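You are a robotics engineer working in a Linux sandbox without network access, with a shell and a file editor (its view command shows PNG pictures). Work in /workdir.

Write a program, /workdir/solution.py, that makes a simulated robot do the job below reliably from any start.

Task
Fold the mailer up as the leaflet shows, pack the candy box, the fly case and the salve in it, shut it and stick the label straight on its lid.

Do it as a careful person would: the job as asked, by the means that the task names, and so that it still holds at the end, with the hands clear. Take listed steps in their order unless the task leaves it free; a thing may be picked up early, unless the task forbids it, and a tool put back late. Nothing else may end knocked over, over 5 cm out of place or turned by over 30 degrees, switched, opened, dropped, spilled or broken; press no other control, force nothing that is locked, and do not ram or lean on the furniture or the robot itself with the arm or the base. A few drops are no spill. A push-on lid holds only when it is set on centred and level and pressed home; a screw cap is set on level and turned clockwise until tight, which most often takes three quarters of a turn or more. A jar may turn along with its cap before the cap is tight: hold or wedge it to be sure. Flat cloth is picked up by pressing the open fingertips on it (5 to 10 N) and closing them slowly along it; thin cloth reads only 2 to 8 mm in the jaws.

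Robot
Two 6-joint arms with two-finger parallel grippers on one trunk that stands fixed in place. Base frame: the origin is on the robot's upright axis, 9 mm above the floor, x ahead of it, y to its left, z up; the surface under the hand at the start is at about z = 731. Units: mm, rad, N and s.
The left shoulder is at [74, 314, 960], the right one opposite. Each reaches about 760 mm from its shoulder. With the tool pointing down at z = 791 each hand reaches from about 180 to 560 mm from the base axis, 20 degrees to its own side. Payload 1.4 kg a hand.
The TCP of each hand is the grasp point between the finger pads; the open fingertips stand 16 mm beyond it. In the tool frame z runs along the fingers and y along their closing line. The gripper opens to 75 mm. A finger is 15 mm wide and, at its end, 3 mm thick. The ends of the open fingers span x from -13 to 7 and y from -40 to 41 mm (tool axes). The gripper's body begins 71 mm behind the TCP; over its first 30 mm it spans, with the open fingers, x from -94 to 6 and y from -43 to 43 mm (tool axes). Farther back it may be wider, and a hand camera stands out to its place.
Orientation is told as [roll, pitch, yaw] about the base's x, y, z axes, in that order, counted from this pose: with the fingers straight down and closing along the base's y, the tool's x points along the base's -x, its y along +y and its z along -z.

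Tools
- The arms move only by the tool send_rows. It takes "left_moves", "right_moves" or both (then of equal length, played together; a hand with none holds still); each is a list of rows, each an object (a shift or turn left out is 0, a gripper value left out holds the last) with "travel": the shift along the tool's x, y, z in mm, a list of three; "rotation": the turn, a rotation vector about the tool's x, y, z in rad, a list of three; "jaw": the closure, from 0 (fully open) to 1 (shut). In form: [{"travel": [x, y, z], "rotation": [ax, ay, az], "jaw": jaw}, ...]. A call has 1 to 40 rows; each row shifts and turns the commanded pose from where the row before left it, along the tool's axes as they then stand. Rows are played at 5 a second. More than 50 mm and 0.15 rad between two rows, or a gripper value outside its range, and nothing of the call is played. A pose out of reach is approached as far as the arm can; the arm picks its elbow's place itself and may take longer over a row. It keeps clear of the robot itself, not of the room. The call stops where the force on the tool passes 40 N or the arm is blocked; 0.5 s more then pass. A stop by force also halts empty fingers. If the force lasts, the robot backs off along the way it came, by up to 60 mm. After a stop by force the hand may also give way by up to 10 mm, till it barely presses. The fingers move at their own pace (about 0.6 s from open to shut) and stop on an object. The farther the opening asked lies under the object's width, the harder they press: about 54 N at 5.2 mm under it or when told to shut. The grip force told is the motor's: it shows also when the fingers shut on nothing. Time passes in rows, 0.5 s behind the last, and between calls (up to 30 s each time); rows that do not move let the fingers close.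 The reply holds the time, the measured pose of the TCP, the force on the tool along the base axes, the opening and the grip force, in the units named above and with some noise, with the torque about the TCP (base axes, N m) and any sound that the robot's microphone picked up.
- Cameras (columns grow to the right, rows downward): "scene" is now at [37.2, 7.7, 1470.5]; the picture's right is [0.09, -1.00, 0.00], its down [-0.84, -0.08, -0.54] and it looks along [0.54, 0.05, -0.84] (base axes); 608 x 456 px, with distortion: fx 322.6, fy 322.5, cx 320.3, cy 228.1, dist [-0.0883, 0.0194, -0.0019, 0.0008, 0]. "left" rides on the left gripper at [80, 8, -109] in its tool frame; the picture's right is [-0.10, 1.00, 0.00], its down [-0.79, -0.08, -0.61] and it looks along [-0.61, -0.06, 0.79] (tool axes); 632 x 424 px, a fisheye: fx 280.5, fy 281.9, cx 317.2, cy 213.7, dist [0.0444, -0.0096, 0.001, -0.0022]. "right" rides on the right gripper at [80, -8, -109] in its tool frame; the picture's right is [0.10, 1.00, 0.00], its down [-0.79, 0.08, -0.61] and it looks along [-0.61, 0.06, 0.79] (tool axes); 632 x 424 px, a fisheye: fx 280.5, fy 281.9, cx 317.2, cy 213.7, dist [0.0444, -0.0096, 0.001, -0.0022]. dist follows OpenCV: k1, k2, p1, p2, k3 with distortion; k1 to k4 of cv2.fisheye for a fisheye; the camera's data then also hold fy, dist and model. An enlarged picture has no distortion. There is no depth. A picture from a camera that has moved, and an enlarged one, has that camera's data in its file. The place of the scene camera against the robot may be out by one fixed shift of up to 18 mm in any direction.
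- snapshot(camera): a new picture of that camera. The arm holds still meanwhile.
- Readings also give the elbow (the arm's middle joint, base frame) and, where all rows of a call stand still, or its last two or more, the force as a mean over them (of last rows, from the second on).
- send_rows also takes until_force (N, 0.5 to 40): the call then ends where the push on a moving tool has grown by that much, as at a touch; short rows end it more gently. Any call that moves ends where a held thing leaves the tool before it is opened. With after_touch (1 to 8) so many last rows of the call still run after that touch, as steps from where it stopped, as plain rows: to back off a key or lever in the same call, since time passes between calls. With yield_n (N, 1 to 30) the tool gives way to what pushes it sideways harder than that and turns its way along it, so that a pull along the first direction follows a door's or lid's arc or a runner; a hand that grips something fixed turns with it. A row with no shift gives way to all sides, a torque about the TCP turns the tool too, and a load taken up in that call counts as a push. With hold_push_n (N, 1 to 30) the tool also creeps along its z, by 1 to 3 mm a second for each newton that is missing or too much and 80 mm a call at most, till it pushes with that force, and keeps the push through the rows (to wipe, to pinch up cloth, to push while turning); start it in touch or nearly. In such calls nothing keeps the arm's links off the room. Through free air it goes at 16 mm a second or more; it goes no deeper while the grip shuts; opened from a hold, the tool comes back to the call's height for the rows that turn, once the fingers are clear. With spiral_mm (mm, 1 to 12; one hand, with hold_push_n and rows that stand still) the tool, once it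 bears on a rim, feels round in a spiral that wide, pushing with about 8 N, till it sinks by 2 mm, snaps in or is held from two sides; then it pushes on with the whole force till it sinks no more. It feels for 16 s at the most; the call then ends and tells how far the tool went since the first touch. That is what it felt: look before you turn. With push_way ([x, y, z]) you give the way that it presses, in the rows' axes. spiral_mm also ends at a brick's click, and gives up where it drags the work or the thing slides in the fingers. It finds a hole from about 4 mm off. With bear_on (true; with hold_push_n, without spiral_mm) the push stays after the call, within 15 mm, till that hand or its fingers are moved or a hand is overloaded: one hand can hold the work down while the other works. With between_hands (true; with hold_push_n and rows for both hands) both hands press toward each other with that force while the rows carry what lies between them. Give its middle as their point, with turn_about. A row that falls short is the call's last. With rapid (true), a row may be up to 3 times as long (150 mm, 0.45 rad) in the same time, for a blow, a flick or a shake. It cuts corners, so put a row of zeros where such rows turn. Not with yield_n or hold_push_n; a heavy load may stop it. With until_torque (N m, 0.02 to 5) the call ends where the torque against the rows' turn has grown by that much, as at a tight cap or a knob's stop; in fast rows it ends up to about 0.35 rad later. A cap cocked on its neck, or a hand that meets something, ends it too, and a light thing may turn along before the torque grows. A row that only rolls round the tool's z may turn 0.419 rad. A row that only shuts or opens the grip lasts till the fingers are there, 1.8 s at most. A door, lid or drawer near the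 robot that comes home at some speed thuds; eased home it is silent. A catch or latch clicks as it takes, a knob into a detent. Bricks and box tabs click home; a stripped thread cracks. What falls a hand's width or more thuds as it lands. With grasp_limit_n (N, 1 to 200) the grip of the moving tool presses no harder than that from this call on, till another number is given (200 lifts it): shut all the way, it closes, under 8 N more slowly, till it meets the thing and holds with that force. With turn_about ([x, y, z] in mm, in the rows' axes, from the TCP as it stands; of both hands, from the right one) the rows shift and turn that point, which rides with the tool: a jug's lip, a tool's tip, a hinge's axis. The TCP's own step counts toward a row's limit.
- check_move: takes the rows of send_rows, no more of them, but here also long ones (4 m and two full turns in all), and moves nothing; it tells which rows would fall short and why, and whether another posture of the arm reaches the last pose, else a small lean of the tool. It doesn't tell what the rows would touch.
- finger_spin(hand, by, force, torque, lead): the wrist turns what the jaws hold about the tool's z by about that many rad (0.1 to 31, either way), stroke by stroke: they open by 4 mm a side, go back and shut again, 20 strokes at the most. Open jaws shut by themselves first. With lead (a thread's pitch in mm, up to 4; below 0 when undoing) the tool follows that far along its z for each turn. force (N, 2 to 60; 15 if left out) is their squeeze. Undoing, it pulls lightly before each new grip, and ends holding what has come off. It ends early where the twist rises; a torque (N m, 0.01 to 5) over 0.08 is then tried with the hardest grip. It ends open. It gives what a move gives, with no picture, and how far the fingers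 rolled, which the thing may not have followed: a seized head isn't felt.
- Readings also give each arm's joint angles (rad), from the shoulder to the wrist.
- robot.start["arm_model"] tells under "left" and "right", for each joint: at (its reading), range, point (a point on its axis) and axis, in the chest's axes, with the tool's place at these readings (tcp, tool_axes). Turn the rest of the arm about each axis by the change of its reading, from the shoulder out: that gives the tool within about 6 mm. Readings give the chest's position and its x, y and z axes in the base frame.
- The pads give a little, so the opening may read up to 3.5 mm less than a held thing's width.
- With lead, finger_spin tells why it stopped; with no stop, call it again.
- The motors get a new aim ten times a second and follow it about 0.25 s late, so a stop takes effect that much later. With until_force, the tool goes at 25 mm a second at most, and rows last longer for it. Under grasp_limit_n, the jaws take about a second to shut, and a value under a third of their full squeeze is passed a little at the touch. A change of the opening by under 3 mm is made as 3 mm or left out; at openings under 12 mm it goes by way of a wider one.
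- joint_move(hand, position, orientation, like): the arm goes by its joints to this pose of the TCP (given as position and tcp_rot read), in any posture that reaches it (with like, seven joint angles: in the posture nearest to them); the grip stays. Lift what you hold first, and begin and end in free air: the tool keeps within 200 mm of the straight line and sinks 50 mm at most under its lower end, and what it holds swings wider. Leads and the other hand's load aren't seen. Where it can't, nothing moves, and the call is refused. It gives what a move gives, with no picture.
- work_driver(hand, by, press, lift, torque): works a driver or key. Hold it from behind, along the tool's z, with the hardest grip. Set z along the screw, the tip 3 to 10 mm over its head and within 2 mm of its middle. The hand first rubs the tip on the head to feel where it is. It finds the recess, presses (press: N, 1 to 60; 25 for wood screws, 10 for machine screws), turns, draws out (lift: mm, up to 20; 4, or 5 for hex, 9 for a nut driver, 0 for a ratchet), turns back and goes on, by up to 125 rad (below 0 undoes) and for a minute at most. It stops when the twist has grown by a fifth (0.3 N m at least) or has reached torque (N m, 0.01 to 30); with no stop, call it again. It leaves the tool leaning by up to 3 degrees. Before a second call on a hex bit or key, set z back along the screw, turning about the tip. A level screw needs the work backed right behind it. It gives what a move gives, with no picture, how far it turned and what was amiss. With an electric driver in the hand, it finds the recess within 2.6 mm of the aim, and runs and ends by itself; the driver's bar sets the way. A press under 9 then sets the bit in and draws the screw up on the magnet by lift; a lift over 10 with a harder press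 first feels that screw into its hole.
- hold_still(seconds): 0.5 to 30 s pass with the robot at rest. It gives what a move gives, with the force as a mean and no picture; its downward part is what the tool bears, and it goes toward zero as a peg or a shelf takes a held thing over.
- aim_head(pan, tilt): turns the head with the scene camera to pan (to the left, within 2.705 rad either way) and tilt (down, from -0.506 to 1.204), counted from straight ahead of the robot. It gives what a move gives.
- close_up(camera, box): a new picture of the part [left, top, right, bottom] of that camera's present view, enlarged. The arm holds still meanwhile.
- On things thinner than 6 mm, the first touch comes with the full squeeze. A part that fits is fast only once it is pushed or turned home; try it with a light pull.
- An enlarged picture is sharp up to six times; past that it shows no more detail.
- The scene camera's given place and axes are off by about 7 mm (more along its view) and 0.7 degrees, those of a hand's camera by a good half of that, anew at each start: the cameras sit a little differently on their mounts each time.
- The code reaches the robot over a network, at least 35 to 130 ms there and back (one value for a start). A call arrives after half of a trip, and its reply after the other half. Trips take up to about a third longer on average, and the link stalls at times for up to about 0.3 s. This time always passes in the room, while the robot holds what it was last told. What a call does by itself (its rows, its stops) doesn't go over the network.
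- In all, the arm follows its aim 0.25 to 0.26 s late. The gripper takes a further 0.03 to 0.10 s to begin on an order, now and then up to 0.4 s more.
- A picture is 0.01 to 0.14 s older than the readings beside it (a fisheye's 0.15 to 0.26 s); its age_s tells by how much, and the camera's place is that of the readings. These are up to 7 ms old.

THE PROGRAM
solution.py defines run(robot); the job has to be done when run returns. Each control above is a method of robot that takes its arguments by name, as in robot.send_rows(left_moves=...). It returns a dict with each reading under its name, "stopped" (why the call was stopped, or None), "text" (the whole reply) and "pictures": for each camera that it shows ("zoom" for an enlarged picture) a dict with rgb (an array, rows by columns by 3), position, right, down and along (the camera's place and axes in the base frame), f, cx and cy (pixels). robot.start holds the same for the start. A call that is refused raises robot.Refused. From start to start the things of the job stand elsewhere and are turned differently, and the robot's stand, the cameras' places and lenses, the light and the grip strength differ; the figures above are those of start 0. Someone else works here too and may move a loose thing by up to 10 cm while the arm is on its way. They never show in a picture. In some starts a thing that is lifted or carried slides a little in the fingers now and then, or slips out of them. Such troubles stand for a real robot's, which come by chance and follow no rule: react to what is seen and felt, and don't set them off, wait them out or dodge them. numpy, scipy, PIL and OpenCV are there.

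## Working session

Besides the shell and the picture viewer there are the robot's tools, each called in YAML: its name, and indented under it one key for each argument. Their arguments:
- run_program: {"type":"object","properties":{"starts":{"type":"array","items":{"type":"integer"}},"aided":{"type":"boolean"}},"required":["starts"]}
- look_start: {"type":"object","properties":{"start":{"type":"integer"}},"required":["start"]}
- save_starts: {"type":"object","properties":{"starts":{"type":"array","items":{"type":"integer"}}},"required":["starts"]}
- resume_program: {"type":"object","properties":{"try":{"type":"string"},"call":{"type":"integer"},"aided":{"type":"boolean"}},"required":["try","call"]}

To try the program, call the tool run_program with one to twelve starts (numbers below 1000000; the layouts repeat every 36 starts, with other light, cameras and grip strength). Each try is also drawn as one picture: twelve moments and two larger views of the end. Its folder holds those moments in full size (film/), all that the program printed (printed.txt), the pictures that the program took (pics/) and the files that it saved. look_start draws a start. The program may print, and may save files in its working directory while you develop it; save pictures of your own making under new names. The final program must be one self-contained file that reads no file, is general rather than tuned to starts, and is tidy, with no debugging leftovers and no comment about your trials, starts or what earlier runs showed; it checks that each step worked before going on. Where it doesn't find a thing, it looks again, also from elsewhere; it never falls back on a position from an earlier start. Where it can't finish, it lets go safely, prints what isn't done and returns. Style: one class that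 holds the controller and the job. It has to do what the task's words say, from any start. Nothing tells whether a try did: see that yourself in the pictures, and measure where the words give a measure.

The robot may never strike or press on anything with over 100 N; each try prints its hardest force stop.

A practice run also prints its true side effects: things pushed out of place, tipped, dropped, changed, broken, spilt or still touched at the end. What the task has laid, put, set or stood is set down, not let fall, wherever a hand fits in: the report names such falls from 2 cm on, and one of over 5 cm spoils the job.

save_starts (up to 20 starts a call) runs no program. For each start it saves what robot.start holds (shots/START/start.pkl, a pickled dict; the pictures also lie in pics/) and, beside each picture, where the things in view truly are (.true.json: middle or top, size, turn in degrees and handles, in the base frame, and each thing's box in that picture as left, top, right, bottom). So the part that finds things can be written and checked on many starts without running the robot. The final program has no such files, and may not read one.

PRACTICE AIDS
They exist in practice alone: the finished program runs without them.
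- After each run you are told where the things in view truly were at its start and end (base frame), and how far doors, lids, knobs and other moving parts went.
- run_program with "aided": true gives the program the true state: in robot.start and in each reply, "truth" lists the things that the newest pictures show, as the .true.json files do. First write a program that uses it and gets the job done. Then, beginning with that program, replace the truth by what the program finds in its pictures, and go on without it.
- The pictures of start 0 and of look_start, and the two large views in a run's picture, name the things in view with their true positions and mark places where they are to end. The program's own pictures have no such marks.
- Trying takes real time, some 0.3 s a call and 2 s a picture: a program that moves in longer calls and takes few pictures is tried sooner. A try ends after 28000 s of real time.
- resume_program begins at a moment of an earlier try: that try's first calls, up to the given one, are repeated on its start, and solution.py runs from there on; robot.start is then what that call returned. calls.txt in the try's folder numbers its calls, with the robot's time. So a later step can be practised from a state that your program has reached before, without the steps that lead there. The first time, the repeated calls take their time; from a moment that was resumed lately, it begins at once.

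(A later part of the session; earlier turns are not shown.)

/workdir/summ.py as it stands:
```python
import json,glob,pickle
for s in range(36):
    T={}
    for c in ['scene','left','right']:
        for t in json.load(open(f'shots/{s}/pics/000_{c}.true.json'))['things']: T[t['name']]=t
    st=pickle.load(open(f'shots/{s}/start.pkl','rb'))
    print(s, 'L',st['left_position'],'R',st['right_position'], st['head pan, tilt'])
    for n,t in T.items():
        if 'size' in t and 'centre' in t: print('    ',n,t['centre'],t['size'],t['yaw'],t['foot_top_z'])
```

View /workdir/a.png

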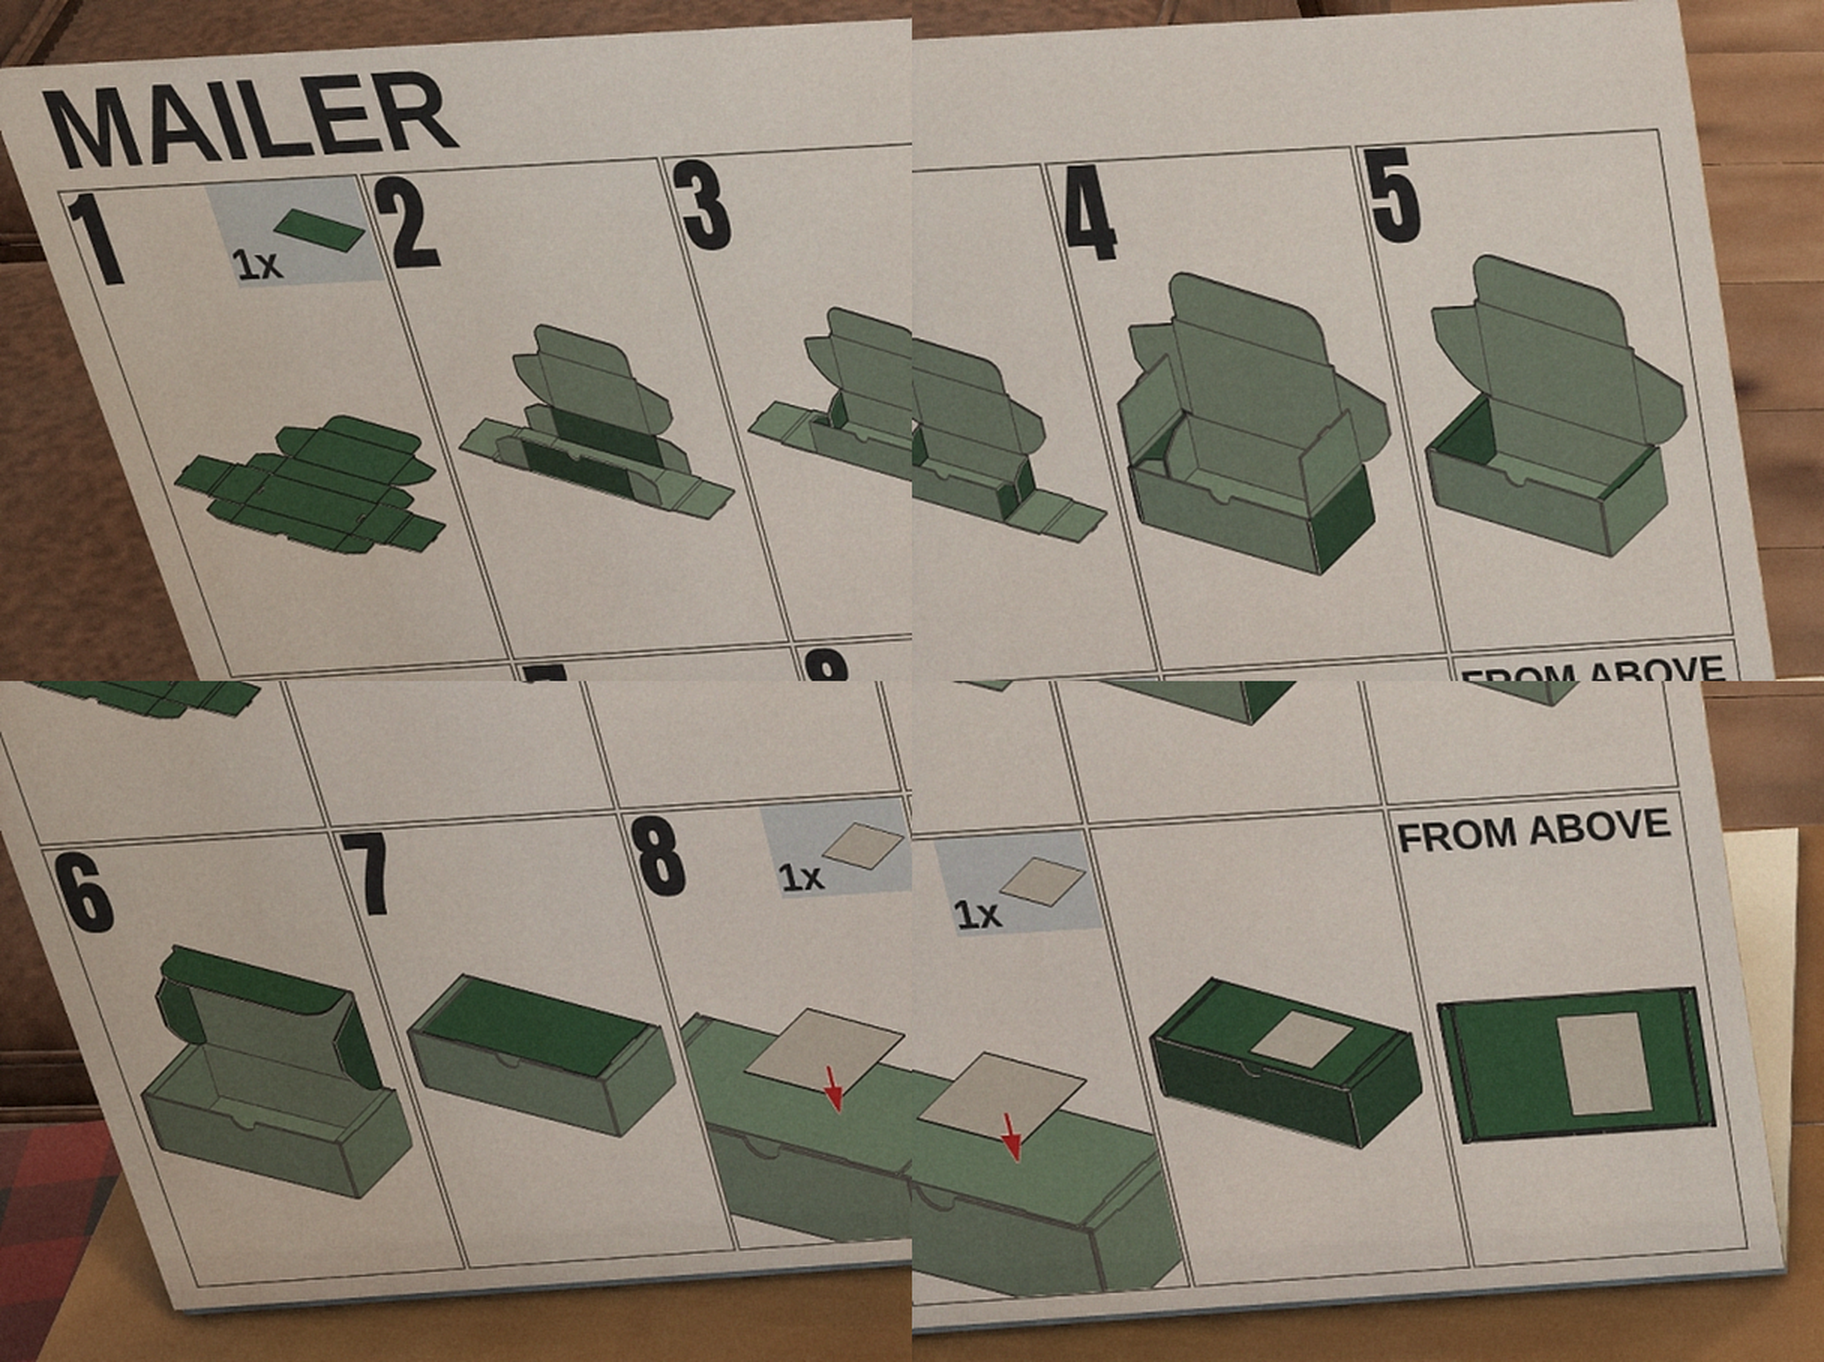

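View /workdir/b.png

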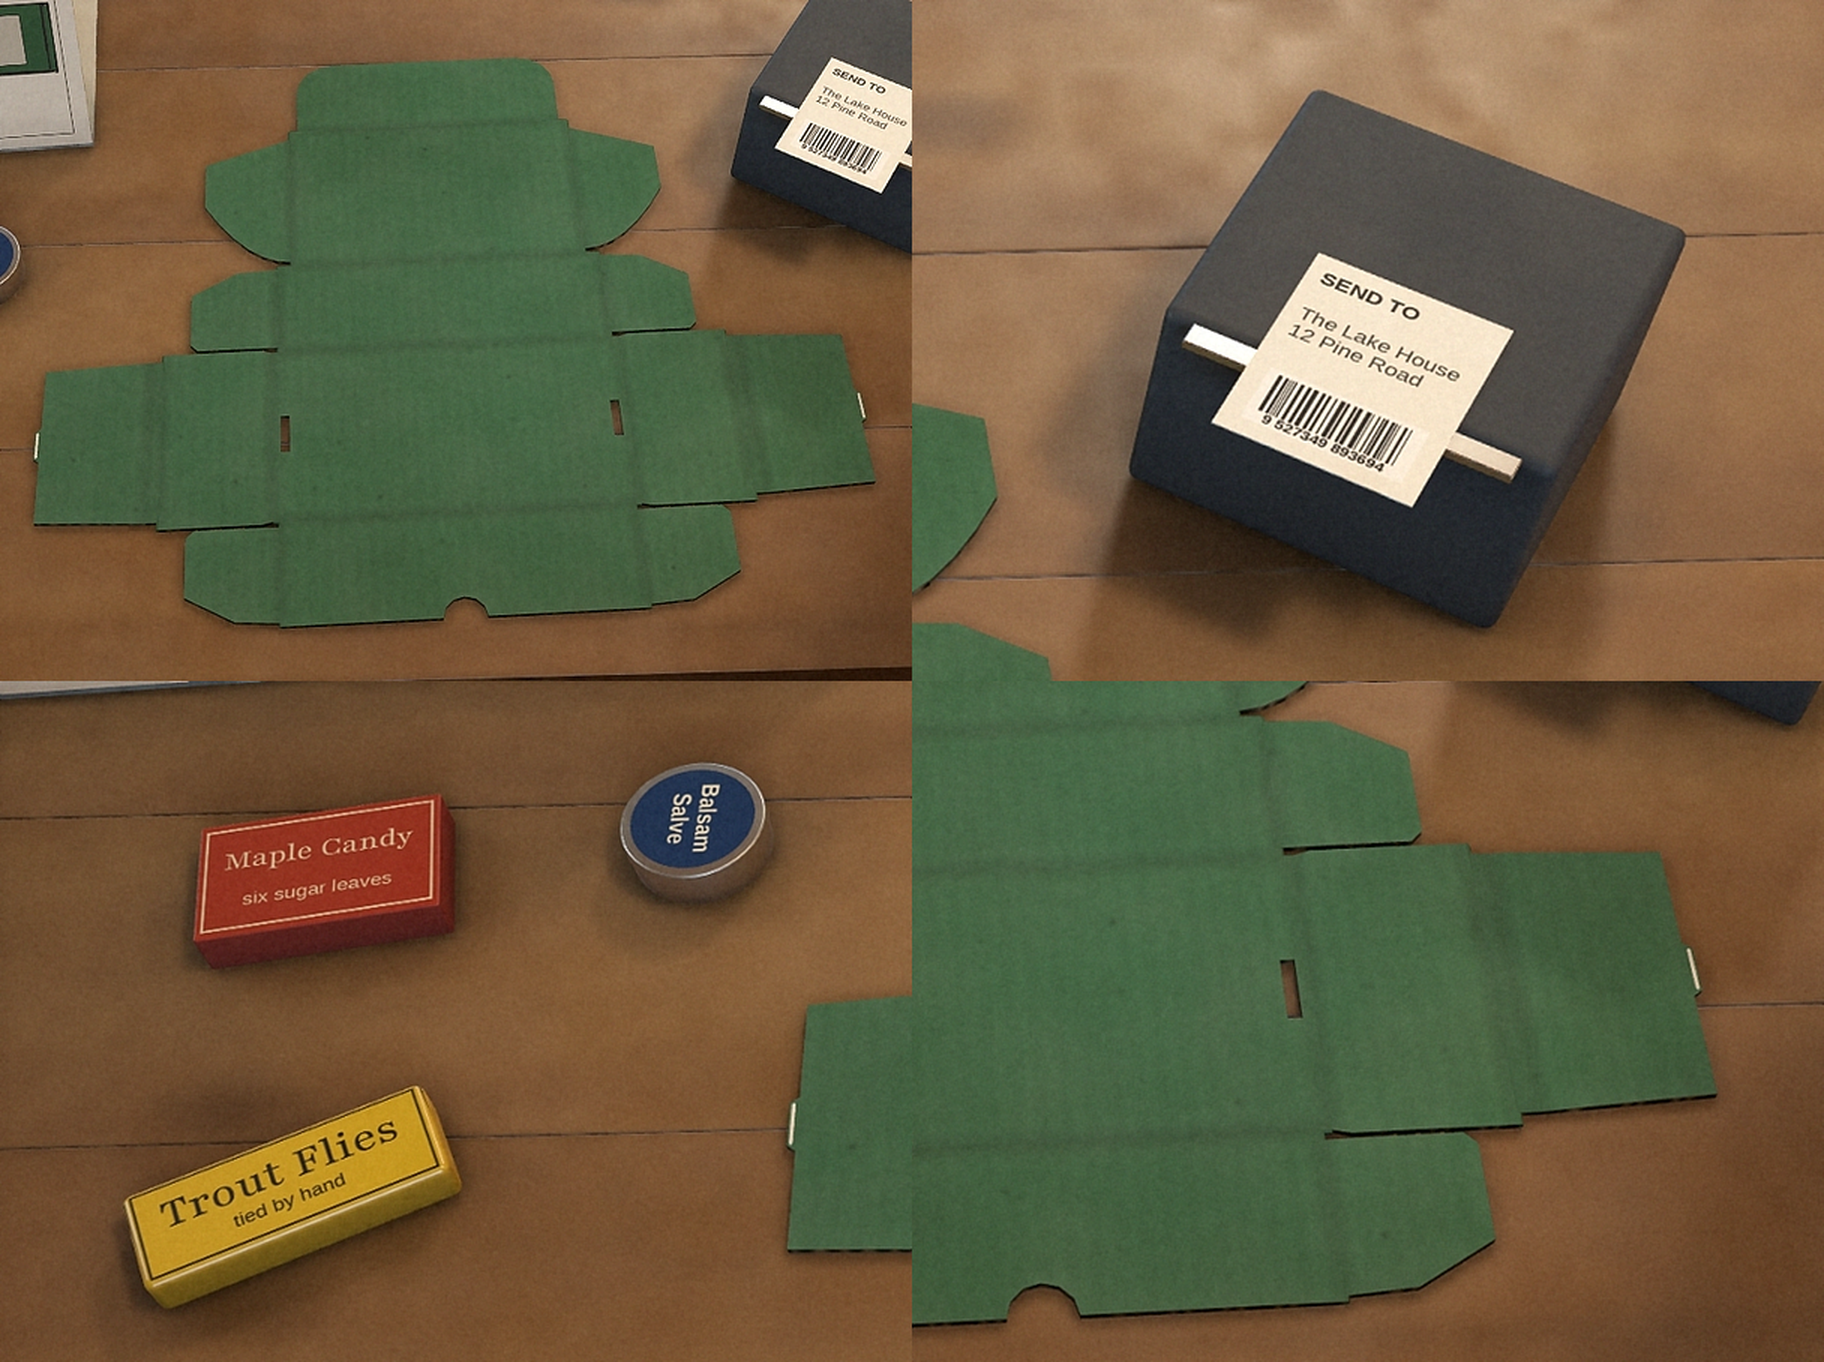

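```bash
cd /workdir && cat > geo.py <<'E'
import json,glob,pickle,numpy as np,collections
D=collections.defaultdict(list)
for s in range(36):
    T={}
    for c in ['scene','left','right']:
        for t in json.load(open(f'shots/{s}/pics/000_{c}.true.json'))['things']: T[t['name']]=t
    m=T['mailer']; a=np.radians(m['yaw']+90); R=np.array([[np.cos(a),-np.sin(a),0],[np.sin(a),np.cos(a),0],[0,0,1]]); o=np.array(m['centre'])
    for n,t in T.items():
        if 'pivot' in t:
            D[n].append(np.r_[R.T@(t['centre']-o),R.T@(t['pivot']-o),R.T@t['axis'],R.T@(t.get('handles',[o])[0]-o),t['shut_open']])
        elif n not in('mailer','salve','candy box','fly case','label','label feeder','mailer leaflet','mailer inside'): print(s,t)
np.set_printoptions(precision=1,suppress=True,linewidth=200)
for n in sorted(D): print(n,len(D[n]),np.mean(D[n],0))
E
python3 geo.py
```

```text
mailer back wall 25 [80.6  0.1  0.  51.5  0.   0.  -0.  -1.   0.   0.   0.   0.  90.   0. ]
mailer front wall 29 [-80.2   0.    0.  -51.5   0.1   0.   -0.    1.    0.    0.    0.    0.   90.    0. ]
mailer left back ear 15 [ 79.1 112.7   0.   81.2  90.2   0.    1.    0.    0.   75.2 129.7   0.   90.    0. ]
mailer left front ear 25 [-79.2 112.4   0.  -81.3  89.9   0.    1.    0.    0.  -75.4 129.4   0.   90.    0. ]
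mailer left inner wall 20 [ -0.  186.4   0.   -0.1 158.2   0.    1.    0.    0.   -0.  207.2   0.   90.    0. ]
mailer left lid wing 8 [160.1 103.2   0.  157.9  82.3   0.    1.   -0.    0.  170.3 122.9   0.   90.    0. ]
mailer left outer wall 23 [ -0.1 122.6   0.   -0.   93.4   0.    1.    0.    0.    0.    0.    0.   90.    0. ]
mailer left wall top 20 [ -0.  155.    0.   -0.1 151.4   0.    1.    0.    0.    0.    0.    0.   90.    0. ]
mailer lid 10 [159.5  -0.1   0.  109.6  -0.1   0.   -0.   -1.    0.    0.    0.    0.   90.    0. ]
mailer right back ear 21 [  79.  -112.4    0.    81.2  -89.8    0.    -1.     0.     0.    75.1 -129.4    0.    90.     0. ]
mailer right front ear 30 [ -79.1 -112.3    0.   -81.2  -89.8    0.    -1.     0.     0.   -75.2 -129.2    0.    90.     0. ]
mailer right inner wall 27 [  -0.  -186.1    0.     0.1 -158.1    0.    -1.    -0.     0.     0.  -207.1    0.    90.     0. ]
mailer right lid wing 10 [ 159.3 -103.4    0.   157.6  -82.2    0.    -1.     0.     0.   169.6 -123.3    0.    90.     0. ]
mailer right outer wall 29 [   0.1 -122.5    0.     0.   -93.2    0.    -1.     0.     0.     0.     0.     0.    90.     0. ]
mailer right wall top 31 [  -0.  -154.8    0.    -0.  -151.1    0.    -1.     0.     0.     0.     0.     0.    90.     0. ]
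mailer tuck flap 6 [234.8  -0.4   0.  209.1  -0.3   0.   -0.   -1.    0.  252.4  -0.2   0.   90.    0. ]
```

View /workdir/m1.png

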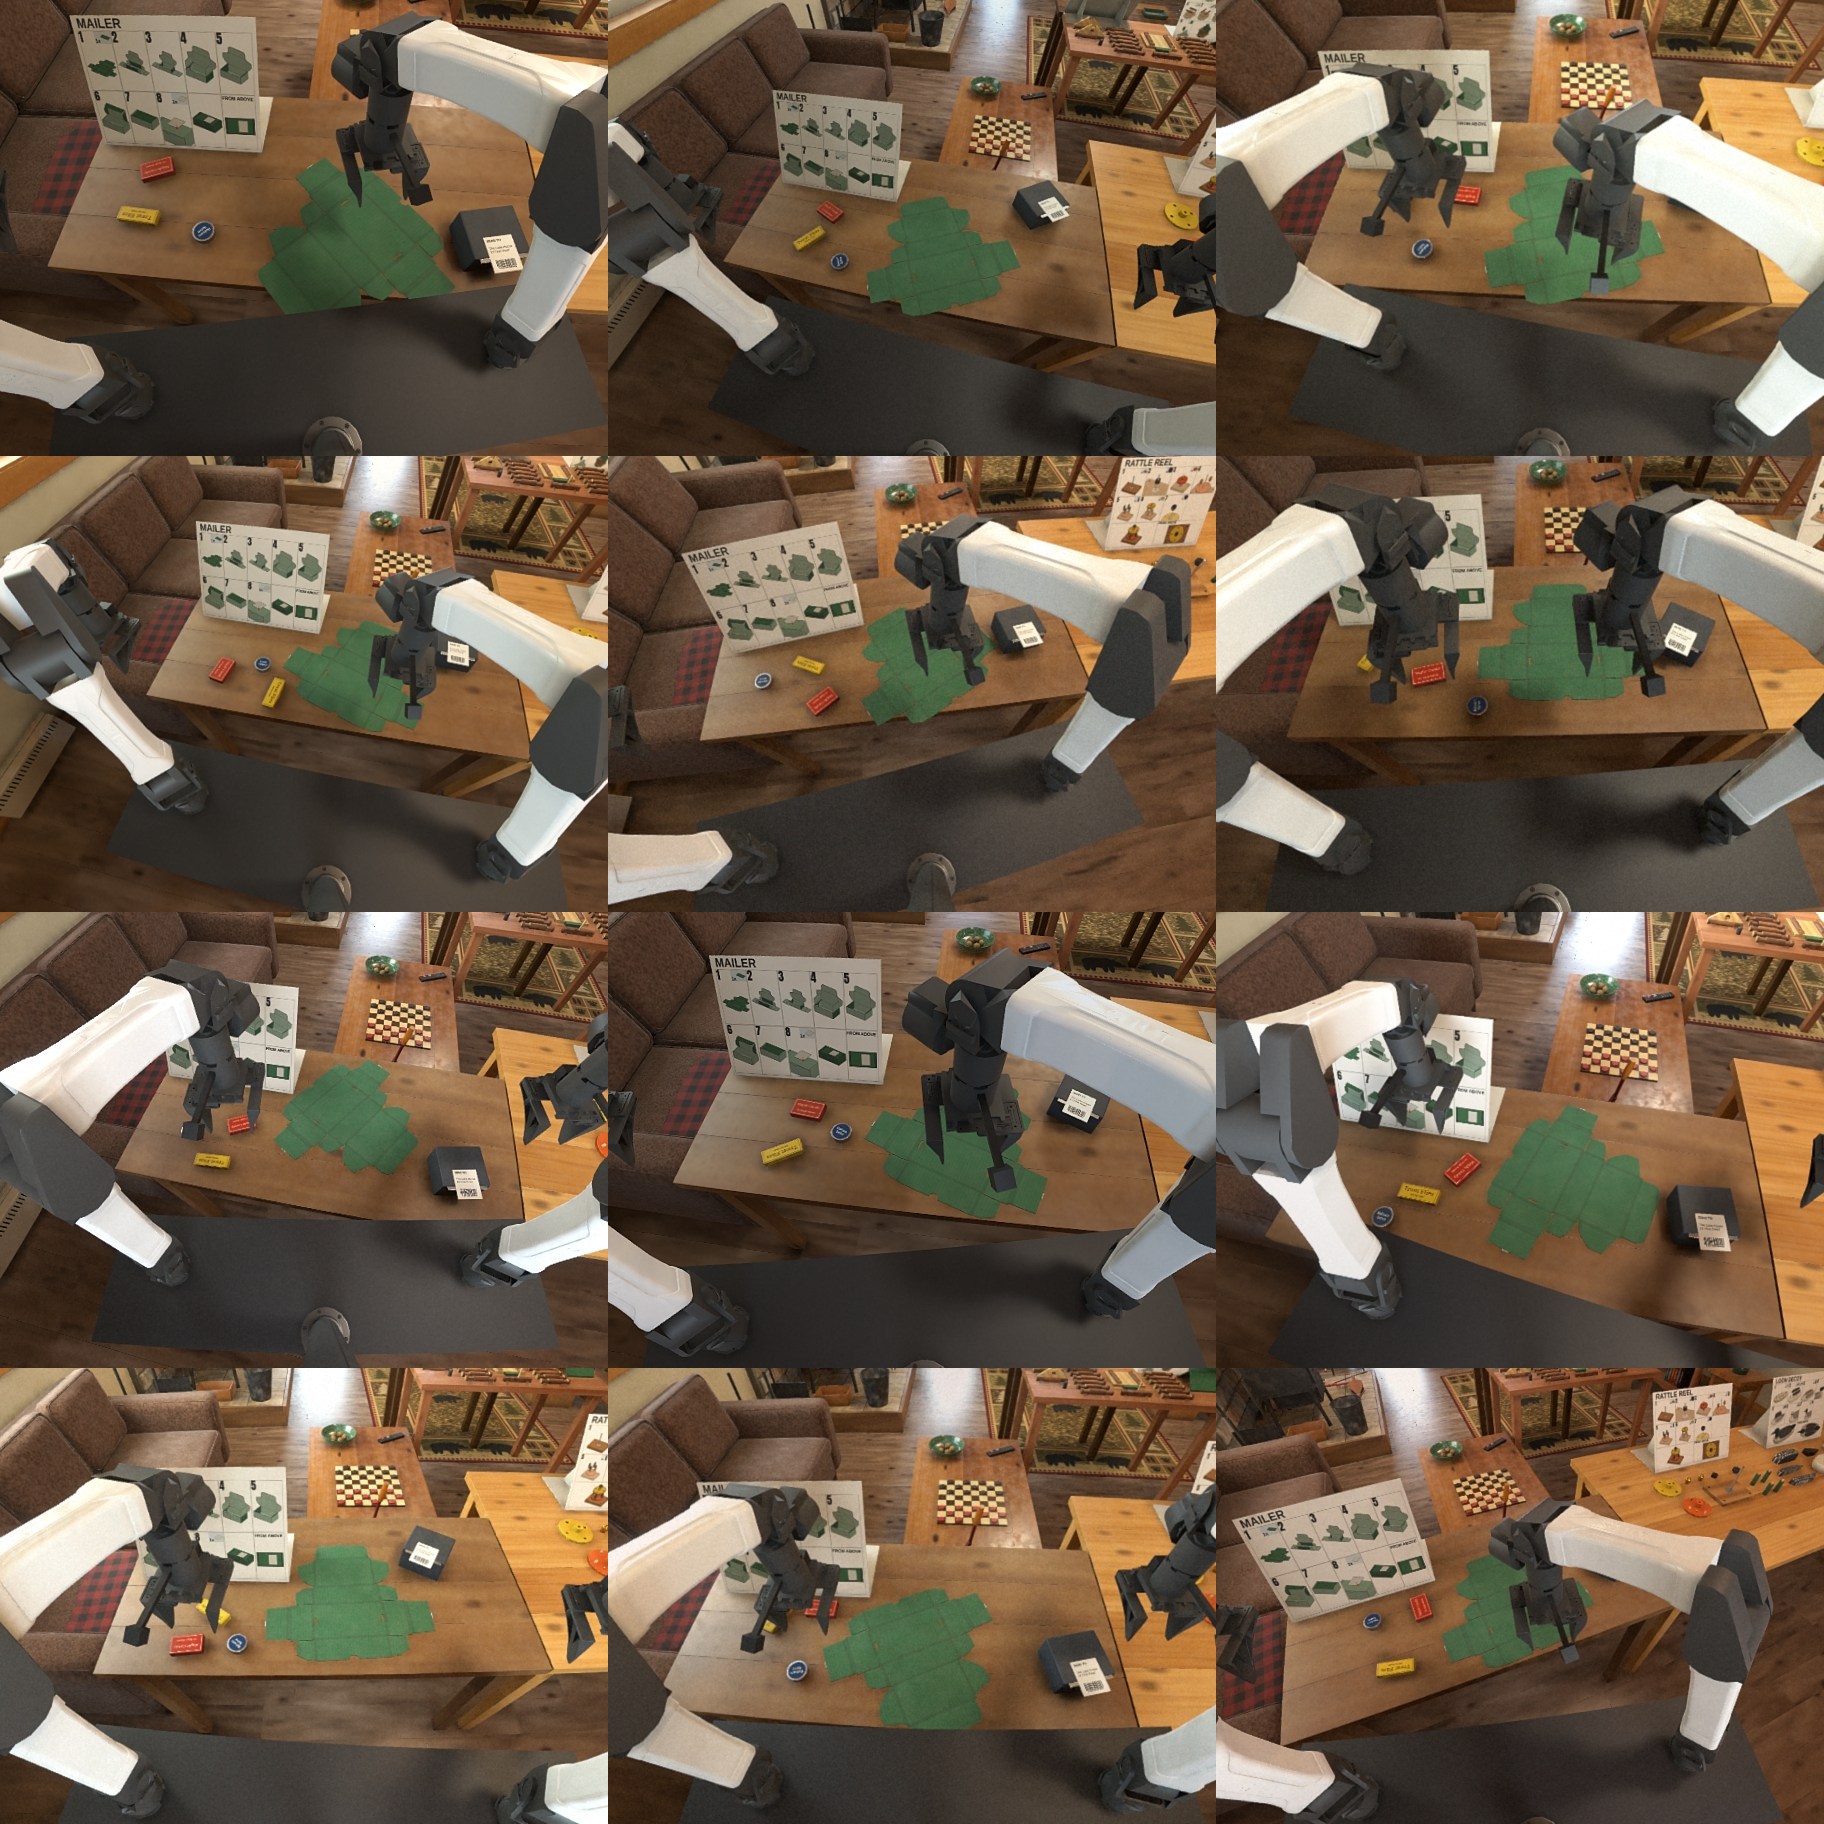

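View /workdir/runs/003_start6/film.png

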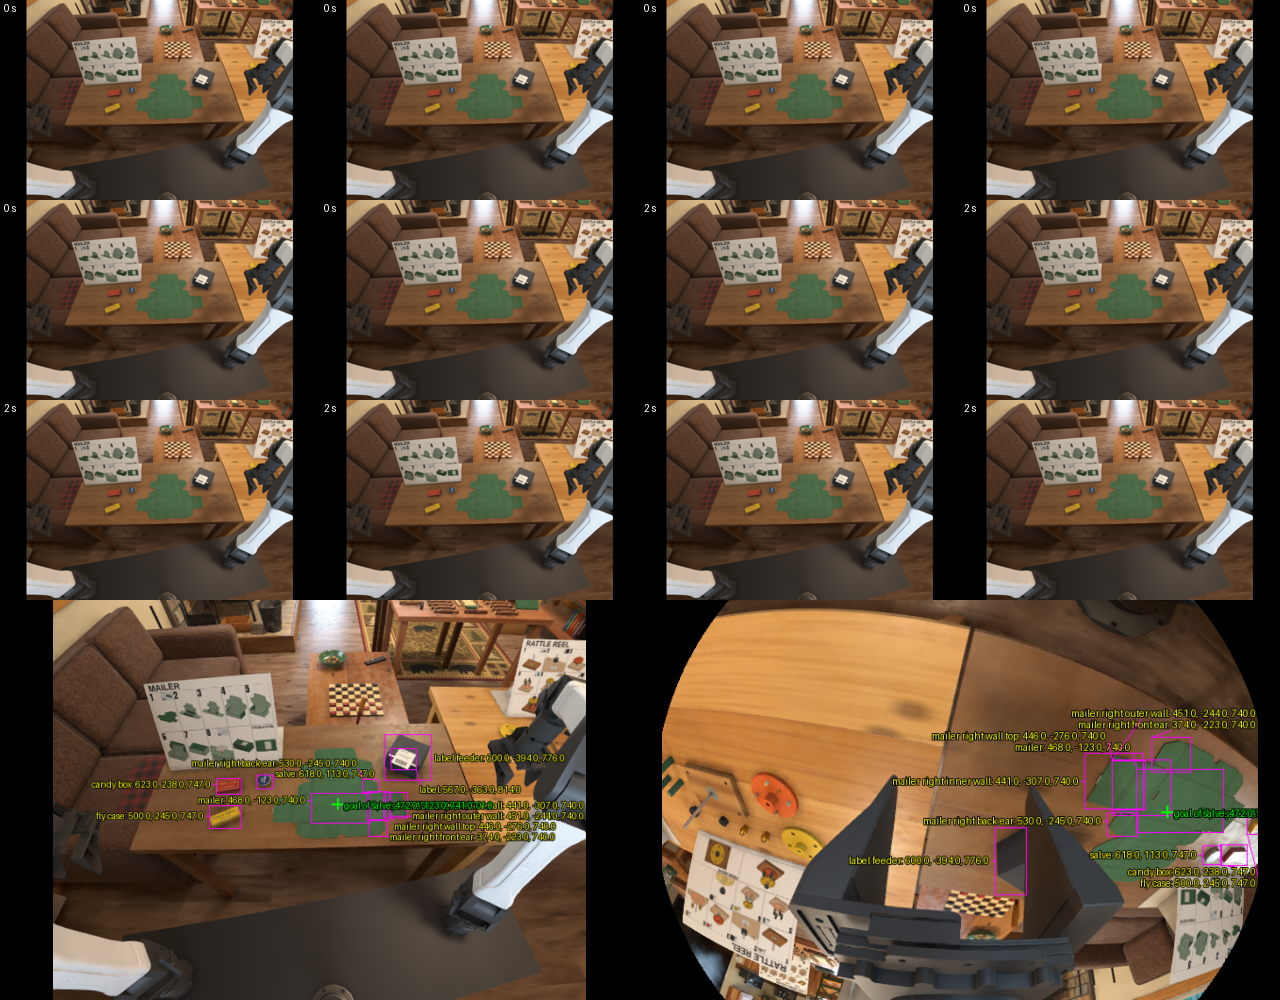

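```bash
cd /workdir
cat > solution.py <<'E'
import time, os, numpy as np
from scipy.spatial.transform import Rotation as Rot
from PIL import Image
R0=np.diag([-1.,1,-1])
def pose(r,h): return np.array(r[h+'_position']), Rot.from_euler('xyz',r[h+'_tcp_rot']).as_matrix()@R0
def rows(p,R,p1,R1,step=40):
    rv=Rot.from_matrix(R.T@R1).as_rotvec()
    n=int(max(1,np.ceil(np.linalg.norm(p1-p)/step),np.ceil(np.linalg.norm(rv)/0.13)))
    out=[]
    for i in range(n):
        out.append(dict(travel=list(R.T@(p1-p)/n),rotation=list(rv/n)))
        R=R@Rot.from_rotvec(rv/n).as_matrix()
    return out
def run(robot):
    def show(tag,r,t0):
        print(tag,'%.2fs'%(time.time()-t0),r['clock'],r['right_position'],r['right_tcp_rot'],r['right_wrist_force'],r['right_gripper_width'],r['stopped'],list(r['pictures']))
    r=robot.start
    def go(tag,m,**k):
        t0=time.time(); r=robot.send_rows(right_moves=m,**k); show(tag,r,t0); return r
    r=go('zero',[{}]); print(r['text']); print(r.keys()); print(r.get('truth'))
    r=go('zero',[{}])
    p,R=pose(r,'right')
    tgt=np.array([300.,-100,880])
    r=go('to',rows(p,R,tgt,R0))
    for i in range(3): r=go('zero',[{}])
    for ax in range(3):
      for s in (1,-1):
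        for i in range(5):
            v=[0,0,0]; v[ax]=2*s
            r=go(str(v),[dict(travel=v)])
    p,R=tgt,R0
    k=0
    for e,q in [((0,-1.0,0),(380,-100,1000)),((0,-1.4,1.2),(330,0,1050))]:
      for roll in (0,1.57,-1.57):
        R1=Rot.from_euler('xyz',e).as_matrix()@R0@Rot.from_rotvec([0,0,roll]).as_matrix(); q=np.array(q,float)
        m=rows(p,R,q,R1)
        print(robot.check_move(right_moves=m)['text'])
        m[-1]['jaw']=k%2; k+=1
        r=go('pose',m+[{}]*3); p,R=q,R1
        print(r['right_joint angles'])
        t0=time.time(); s=robot.snapshot(camera='scene'); print(time.time()-t0)
        c=s['pictures']['scene']; d=p-R[:,2]*50-R[:,0]*20-c['position']; u=c['cx']+c['f']*d@c['right']/(d@c['along']); v=c['cy']+c['f']*d@c['down']/(d@c['along'])
        robot.close_up(camera='scene',box=[int(u-100),int(v-75),int(u+100),int(v+75)])
E
```

```text
(no output)
```

run_program:
  starts: [6]
  aided: true

```text
start 6: the program ran to its end; ended at 59 s after 60 calls; force stops 0; side effects: none; picture: runs/004_start6/film.png
truly, at the start (base frame, mm): mailer middle [468.0, -123.0, 740.0], turned -98.0 degrees; candy box middle [623.0, 238.0, 747.0], turned -91.0 degrees; mailer inside top [472.0, -123.0, 741.0], turned -98.0 degrees; fly case middle [500.0, 245.0, 747.0], turned -75.0 degrees; salve middle [618.0, 113.0, 747.0], turned 170.0 degrees; label middle [567.0, -363.0, 814.0], turned -132.0 degrees; mailer right inner wall middle [441.0, -307.0, 740.0], turned to -0.0 degrees (shut 90.0, open 0.0); mailer right wall top middle [446.0, -276.0, 740.0], turned to -0.0 degrees (shut 90.0, open 0.0); label feeder middle [600.0, -394.0, 776.0], turned -132.0 degrees; mailer right front ear middle [374.0, -223.0, 740.0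], turned to -0.0 degrees (shut 90.0, open 0.0); mailer right outer wall middle [451.0, -244.0, 740.0], turned to -0.0 degrees (shut 90.0, open 0.0); mailer right back ear middle [530.0, -245.0, 740.0], turned to 0.0 degrees (shut 90.0, open 0.0)
truly, at the end (base frame, mm): mailer middle [468.0, -123.0, 740.0], turned -98.0 degrees; candy box middle [623.0, 238.0, 747.0], turned -91.0 degrees; mailer inside top [472.0, -123.0, 741.0], turned -98.0 degrees; fly case middle [500.0, 245.0, 747.0], turned -75.0 degrees; salve middle [618.0, 113.0, 747.0], turned 170.0 degrees; label middle [567.0, -363.0, 814.0], turned -132.0 degrees; mailer left front ear middle [406.0, 0.0, 740.0], turned to -0.0 degrees (shut 90.0, open 0.0); mailer front wall middle [389.0, -111.0, 740.0], turned to 0.0 degrees (shut 90.0, open 0.0); mailer left outer wall middle [485.0, -2.0, 740.0], turned to -0.0 degrees (shut 90.0, open 0.0); mailer left wall top middle [490.0, 30.0, 740.0], turned to -0.0 degrees (shut 90.0, open 0.0); mailer left inner wall middle [495.0, 62.0, 740.0], turned to -0.0 degrees (shut 90.0, open 0.0); mailer right front ear middle [374.0, -223.0, 740.0], turned to -0.0 degrees (shut 90.0, open 0.0); mailer left back ear middle [562.0, -23.0, 740.0], turned to 0.0 degrees (shut 90.0, open 0.0); mailer back wall middle [548.0, -134.0, 740.0], turned to -0.0 degrees (shut 90.0, open 0.0); mailer right outer wall middle [451.0, -244.0, 740.0], turned to -0.0 degrees (shut 90.0, open 0.0); mailer right wall top middle [446.0, -276.0, 740.0], turned to -0.0 degrees (shut 90.0, open 0.0)
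truly, parts that move: mailer right inner wall turns from 90 (shut) to 0 (open) degrees: -0 at the start, -0 to -0 on the way, -0 at the end; mailer right wall top turns from 90 (shut) to 0 (open) degrees: -0 at the start, -0 to -0 on the way, -0 at the end; mailer right front ear turns from 90 (shut) to 0 (open) degrees: -0 at the start, -0 to -0 on the way, -0 at the end; mailer right outer wall turns from 90 (shut) to 0 (open) degrees: -0 at the start, -0 to -0 on the way, -0 at the end; mailer right back ear turns from 90 (shut) to 0 (open) degrees: 0 at the start, 0 to 0 on the way, 0 at the end; mailer front wall turns from 90 (shut) to 0 (open) degrees: 0 at the start, 0 to 0 on the way, 0 at the end; mailer left front ear turns from 90 (shut) to 0 (open) degrees: -0 at the start, -0 to -0 on the way, -0 at the end; mailer left outer wall turns from 90 (shut) to 0 (open) degrees: -0 at the start, -0 to -0 on the way, -0 at the end
] [0.012, -0.002, -0.002] [-1.9, -1.6, -1.1] 74.9 None []
[0, -2, 0] 0.56s 20.7 [300.6, -93.2, 881.8] [0.012, -0.002, -0.003] [-0.2, 0.2, -0.6] 74.9 None []
[0, -2, 0] 0.55s 21.5 [300.9, -93.7, 881.8] [0.012, -0.002, -0.003] [0.8, 0.9, 0.5] 74.9 None []
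[0, -2, 0] 0.73s 22.3 [301.3, -93.7, 881.8] [0.012, -0.002, -0.002] [0.6, 1.0, 0.5] 74.9 None []
[0, -2, 0] 0.53s 23.1 [301.4, -95.7, 880.9] [0.01, 0.002, -0.004] [0.4, 2.4, 1.0] 74.9 None []
[0, 0, 2] 0.54s 23.9 [300.9, -96.0, 880.5] [0.009, 0.004, -0.004] [1.6, 1.3, -0.3] 74.9 None []
[0, 0, 2] 0.55s 24.7 [299.0, -97.4, 878.5] [0.005, 0.009, -0.003] [1.7, 1.3, 0.3] 74.9 None []
[0, 0, 2] 0.55s 25.5 [299.8, -96.9, 877.8] [0.009, 0.006, -0.004] [-0.4, 0.6, 1.1] 74.9 None []
[0, 0, 2] 0.61s 26.3 [300.4, -96.3, 878.0] [0.011, 0.002, -0.003] [0.2, 1.3, 1.4] 74.9 None []
[0, 0, 2] 0.56s 27.1 [298.2, -97.7, 874.5] [0.007, 0.005, -0.003] [1.3, 0.4, 0.8] 74.9 None []
[0, 0, -2] 0.82s 27.9 [298.5, -98.2, 874.5] [0.007, 0.005, -0.003] [-0.6, 0.7, 0.0] 74.9 None []
[0, 0, -2] 0.61s 28.7 [298.5, -98.2, 874.6] [0.007, 0.005, -0.003] [-1.1, -0.1, 0.6] 74.9 None []
[0, 0, -2] 0.62s 29.5 [298.0, -98.1, 874.6] [0.007, 0.007, -0.002] [-2.9, -2.7, -1.5] 74.9 None []
[0, 0, -2] 0.62s 30.3 [298.2, -98.7, 875.5] [0.005, 0.009, -0.002] [-1.2, -1.0, -2.2] 74.9 None []
[0, 0, -2] 0.59s 31.1 [297.6, -99.5, 876.6] [0.002, 0.012, -0.002] [-1.0, -0.3, -1.0] 74.9 None []
every row is in reach
pose 2.09s 34.0 [382.0, -100.8, 998.4] [-0.002, -0.981, -0.005] [2.0, 0.8, 0.9] 74.9 None []
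[0.766, -0.129, 0.0, 2.114, 0.337, 2.19, 0.496]
0.8585960865020752
every row is in reach
pose 2.79s 38.1 [382.9, -100.1, 1001.0] [0.991, -0.009, -1.567] [1.7, 1.2, 0.7] 0.0 None []
[0.705, -0.295, 0.0, 2.395, 0.18, 2.145, 1.998]
0.6192820072174072
every row is in reach
pose 4.51s 44.6 [382.1, -100.5, 1003.5] [-1.0, -0.01, 1.567] [0.6, 0.2, 1.4] 74.9 None []
[0.927, -0.028, 0.0, 2.145, 0.271, 2.306, -0.937]
0.8103725910186768
every row is in reach
pose 2.79s 48.5 [330.2, 0.9, 1056.3] [-0.068, -1.403, 1.262] [-0.1, 0.5, 2.1] 0.0 None []
[0.635, -0.274, 0.0, 2.375, -0.335, 1.023, -0.115]
0.6441817283630371
every row is in reach
pose 2.78s 52.6 [329.6, 0.6, 1052.4] [1.4, -0.003, -0.37] [1.0, 0.5, 1.6] 74.9 None []
[0.483, -0.103, 0.0, 2.435, -0.536, 0.867, 1.421]
0.5942630767822266
every row is in reach
pose 4.14s 59.1 [331.5, -0.2, 1053.9] [-1.405, 0.0, 2.771] [-0.4, -0.6, 1.5] 0.0 None []
[0.761, -0.309, 0.0, 2.601, -0.538, 1.138, -1.648]
0.7524335384368896
```

```bash
cd /workdir; head -62 runs/004_start6/printed.txt | cut -c1-400; cat > mont.py <<'E'
import sys
from PIL import Image
def mont(fs,cols=3,out='/workdir/a.png',w=608):
    ims=[Image.open(f).convert('RGB') for f in fs]
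    h=int(w*0.75)
    im=Image.new('RGB',(w*cols,h*((len(ims)+cols-1)//cols)))
    for i,x in enumerate(ims):
        s=min(w/x.width,h/x.height); im.paste(x.resize((int(x.width*s),int(x.height*s)),Image.LANCZOS),(w*(i%cols),h*(i//cols)))
    im.save(out)
if __name__=='__main__': mont(sys.argv[3:],int(sys.argv[1]),w=int(sys.argv[2]))
E
python3 mont.py 3 500 runs/004_start6/pics/*zoom.png
```

```text
zero 0.57s 0.8 [318.6, -531.8, 954.0] [-0.016, -0.007, -0.003] [0.5, -0.2, -0.3] 74.9 None []
clock: 0.8
left_position: [268.4, 455.7, 997.3]
left_tcp_rot: [0.005, 0.011, 0.002]
left_wrist_force: [-1.4, 0.4, 0.0]
left_mean force: [0.03, -0.37, 0.29]
left_ft_torque: [0.01, 0.01, -0.01]
left_gripper_width: 74.9
left_grip_force: 0.1
left_joint angles: [-0.546, 0.099, 0.0, 1.655, 1.395, 1.581, -0.545]
left_elbow: [99.9, 324.1, 1223.0]
right_position: [318.6, -531.8, 954.0]
right_tcp_rot: [-0.016, -0.007, -0.003]
right_wrist_force: [0.5, -0.2, -0.3]
right_mean force: [0.19, 0.42, -0.05]
right_ft_torque: [-0.01, -0.02, 0.01]
right_gripper_width: 74.9
right_grip_force: 0.1
right_joint angles: [-0.651, 0.412, 0.0, 1.428, 1.288, 1.58, -0.646]
right_elbow: [160.1, -375.9, 1202.1]
right joints allow a turn about the tool's z of: [2.793, -1.396]
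chest position: [0.2, -0.1, 959.9]
chest axes: [[1.0, 0.0, 0.0], [0.0, 1.0, 0.0], [0.0, 0.0, 1.0]]
head pan, tilt: [-0.202, 0.995]
dict_keys(['stopped', 'text', 'clock', 'left_position', 'left_tcp_rot', 'left_wrist_force', 'left_mean force', 'left_ft_torque', 'left_gripper_width', 'left_grip_force', 'left_joint angles', 'left_elbow', 'right_position', 'right_tcp_rot', 'right_wrist_force', 'right_mean force', 'right_ft_torque', 'right_gripper_width', 'right_grip_force', 'right_joint angles', 'right_elbow', "right joints allow 
[{'name': 'mailer', 'centre': [468.0, -123.0, 740.0], 'size': [186.0, 103.0, 3.0], 'yaw': -98.0, 'tilt': 0, 'foot_top_z': [738.0, 741.0]}, {'name': 'candy box', 'centre': [623.0, 238.0, 747.0], 'size': [80.0, 48.0, 17.0], 'yaw': -91.0, 'tilt': 0, 'foot_top_z': [738.0, 755.0]}, {'name': 'mailer inside', 'top': [472.0, -123.0, 741.0], 'size': [142.0, 76.0], 'yaw': -98.0}, {'name': 'fly case', 'centr
zero 0.53s 1.6 [318.6, -531.8, 954.0] [-0.016, -0.007, -0.003] [-0.2, -0.8, -0.8] 74.9 None []
to 1.90s 4.4 [293.5, -101.3, 880.7] [-0.002, 0.016, 0.004] [-3.7, -3.5, -0.8] 74.9 None []
zero 0.52s 5.2 [293.5, -101.2, 880.7] [-0.002, 0.016, 0.004] [-3.0, -2.8, 0.0] 74.9 None []
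zero 0.78s 6.0 [293.5, -101.2, 880.7] [-0.002, 0.016, 0.004] [-2.5, -1.9, -0.1] 74.9 None []
zero 0.57s 6.8 [293.5, -101.2, 880.7] [-0.002, 0.016, 0.004] [-2.8, -1.6, 0.3] 74.9 None []
[2, 0, 0] 0.56s 7.6 [293.4, -101.2, 880.7] [-0.002, 0.016, 0.002] [-1.8, -1.9, -0.5] 74.9 None []
[2, 0, 0] 0.55s 8.4 [293.1, -100.9, 880.8] [0.0, 0.014, 0.002] [-0.5, 0.2, 0.8] 74.9 None []
[2, 0, 0] 0.55s 9.2 [292.9, -100.4, 880.8] [0.0, 0.014, 0.002] [3.8, 2.4, 0.6] 74.9 None []
[2, 0, 0] 0.70s 10.2 [291.4, -100.3, 878.5] [0.0, 0.016, 0.0] [4.9, 3.8, -0.1] 74.9 None []
[2, 0, 0] 0.81s 11.0 [289.3, -100.4, 877.8] [0.0, 0.016, 0.0] [2.5, 0.2, -0.4] 74.9 None []
[-2, 0, 0] 0.57s 11.8 [289.7, -100.8, 877.8] [0.0, 0.017, 0.0] [0.2, -0.5, -0.9] 74.9 None []
[-2, 0, 0] 0.57s 12.6 [290.0, -101.5, 877.8] [0.0, 0.016, -0.001] [0.2, 0.1, -0.5] 74.9 None []
[-2, 0, 0] 0.57s 13.4 [290.4, -101.9, 877.9] [0.0, 0.017, -0.001] [-0.7, 1.0, -0.3] 74.9 None []
[-2, 0, 0] 0.56s 14.2 [291.6, -101.2, 878.5] [0.002, 0.014, -0.001] [-2.0, -1.8, -0.7] 74.9 None []
[-2, 0, 0] 0.59s 15.0 [296.6, -100.5, 880.9] [0.009, 0.005, -0.004] [-4.7, -2.1, -0.6] 74.9 None []
[0, 2, 0] 0.57s 15.8 [297.2, -99.3, 880.2] [0.007, 0.005, -0.002] [-2.1, -2.1, 0.1] 74.9 None []
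[0, 2, 0] 0.78s 16.6 [297.5, -97.7, 879.9] [0.009, 0.005, 0.0] [-2.5, -1.9, -0.5] 74.9 None []
[0, 2, 0] 0.56s 17.4 [299.2, -95.4, 880.5] [0.01, 0.002, 0.0] [-3.7, -2.4, -0.6] 74.9 None []
[0, 2, 0] 0.57s 18.2 [299.7, -93.4, 881.4] [0.012, 0.0, 0.0] [-2.3, -2.7, -0.2] 74.9 None []
[0, 2, 0] 0.58s 19.1 [300.1, -92.2, 882.1] [0.012, -0.002, 0.0] [-3.0, -2.4, 0.2] 74.9 None []
[0, -2, 0] 0.55s 19.9 [300.5, -92.7, 881.9] [0.012, -0.002, -0.002] [-1.9, -1.6, -1.1] 74.9 None []
[0, -2, 0] 0.56s 20.7 [300.6, -93.2, 881.8] [0.012, -0.002, -0.003] [-0.2, 0.2, -0.6] 74.9 None []
[0, -2, 0] 0.55s 21.5 [300.9, -93.7, 881.8] [0.012, -0.002, -0.003] [0.8, 0.9, 0.5] 74.9 None []
[0, -2, 0] 0.73s 22.3 [301.3, -93.7, 881.8] [0.012, -0.002, -0.002] [0.6, 1.0, 0.5] 74.9 None []
[0, -2, 0] 0.53s 23.1 [301.4, -95.7, 880.9] [0.01, 0.002, -0.004] [0.4, 2.4, 1.0] 74.9 None []
[0, 0, 2] 0.54s 23.9 [300.9, -96.0, 880.5] [0.009, 0.004, -0.004] [1.6, 1.3, -0.3] 74.9 None []
[0, 0, 2] 0.55s 24.7 [299.0, -97.4, 878.5] [0.005, 0.009, -0.003] [1.7, 1.3, 0.3] 74.9 None []
[0, 0, 2] 0.55s 25.5 [299.8, -96.9, 877.8] [0.009, 0.006, -0.004] [-0.4, 0.6, 1.1] 74.9 None []
[0, 0, 2] 0.61s 26.3 [300.4, -96.3, 878.0] [0.011, 0.002, -0.003] [0.2, 1.3, 1.4] 74.9 None []
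[0, 0, 2] 0.56s 27.1 [298.2, -97.7, 874.5] [0.007, 0.005, -0.003] [1.3, 0.4, 0.8] 74.9 None []
[0, 0, -2] 0.82s 27.9 [298.5, -98.2, 874.5] [0.007, 0.005, -0.003] [-0.6, 0.7, 0.0] 74.9 None []
[0, 0, -2] 0.61s 28.7 [298.5, -98.2, 874.6] [0.007, 0.005, -0.003] [-1.1, -0.1, 0.6] 74.9 None []
[0, 0, -2] 0.62s 29.5 [298.0, -98.1, 874.6] [0.007, 0.007, -0.002] [-2.9, -2.7, -1.5] 74.9 None []
[0, 0, -2] 0.62s 30.3 [298.2, -98.7, 875.5] [0.005, 0.009, -0.002] [-1.2, -1.0, -2.2] 74.9 None []
[0, 0, -2] 0.59s 31.1 [297.6, -99.5, 876.6] [0.002, 0.012, -0.002] [-1.0, -0.3, -1.0] 74.9 None []
every row is in reach
```

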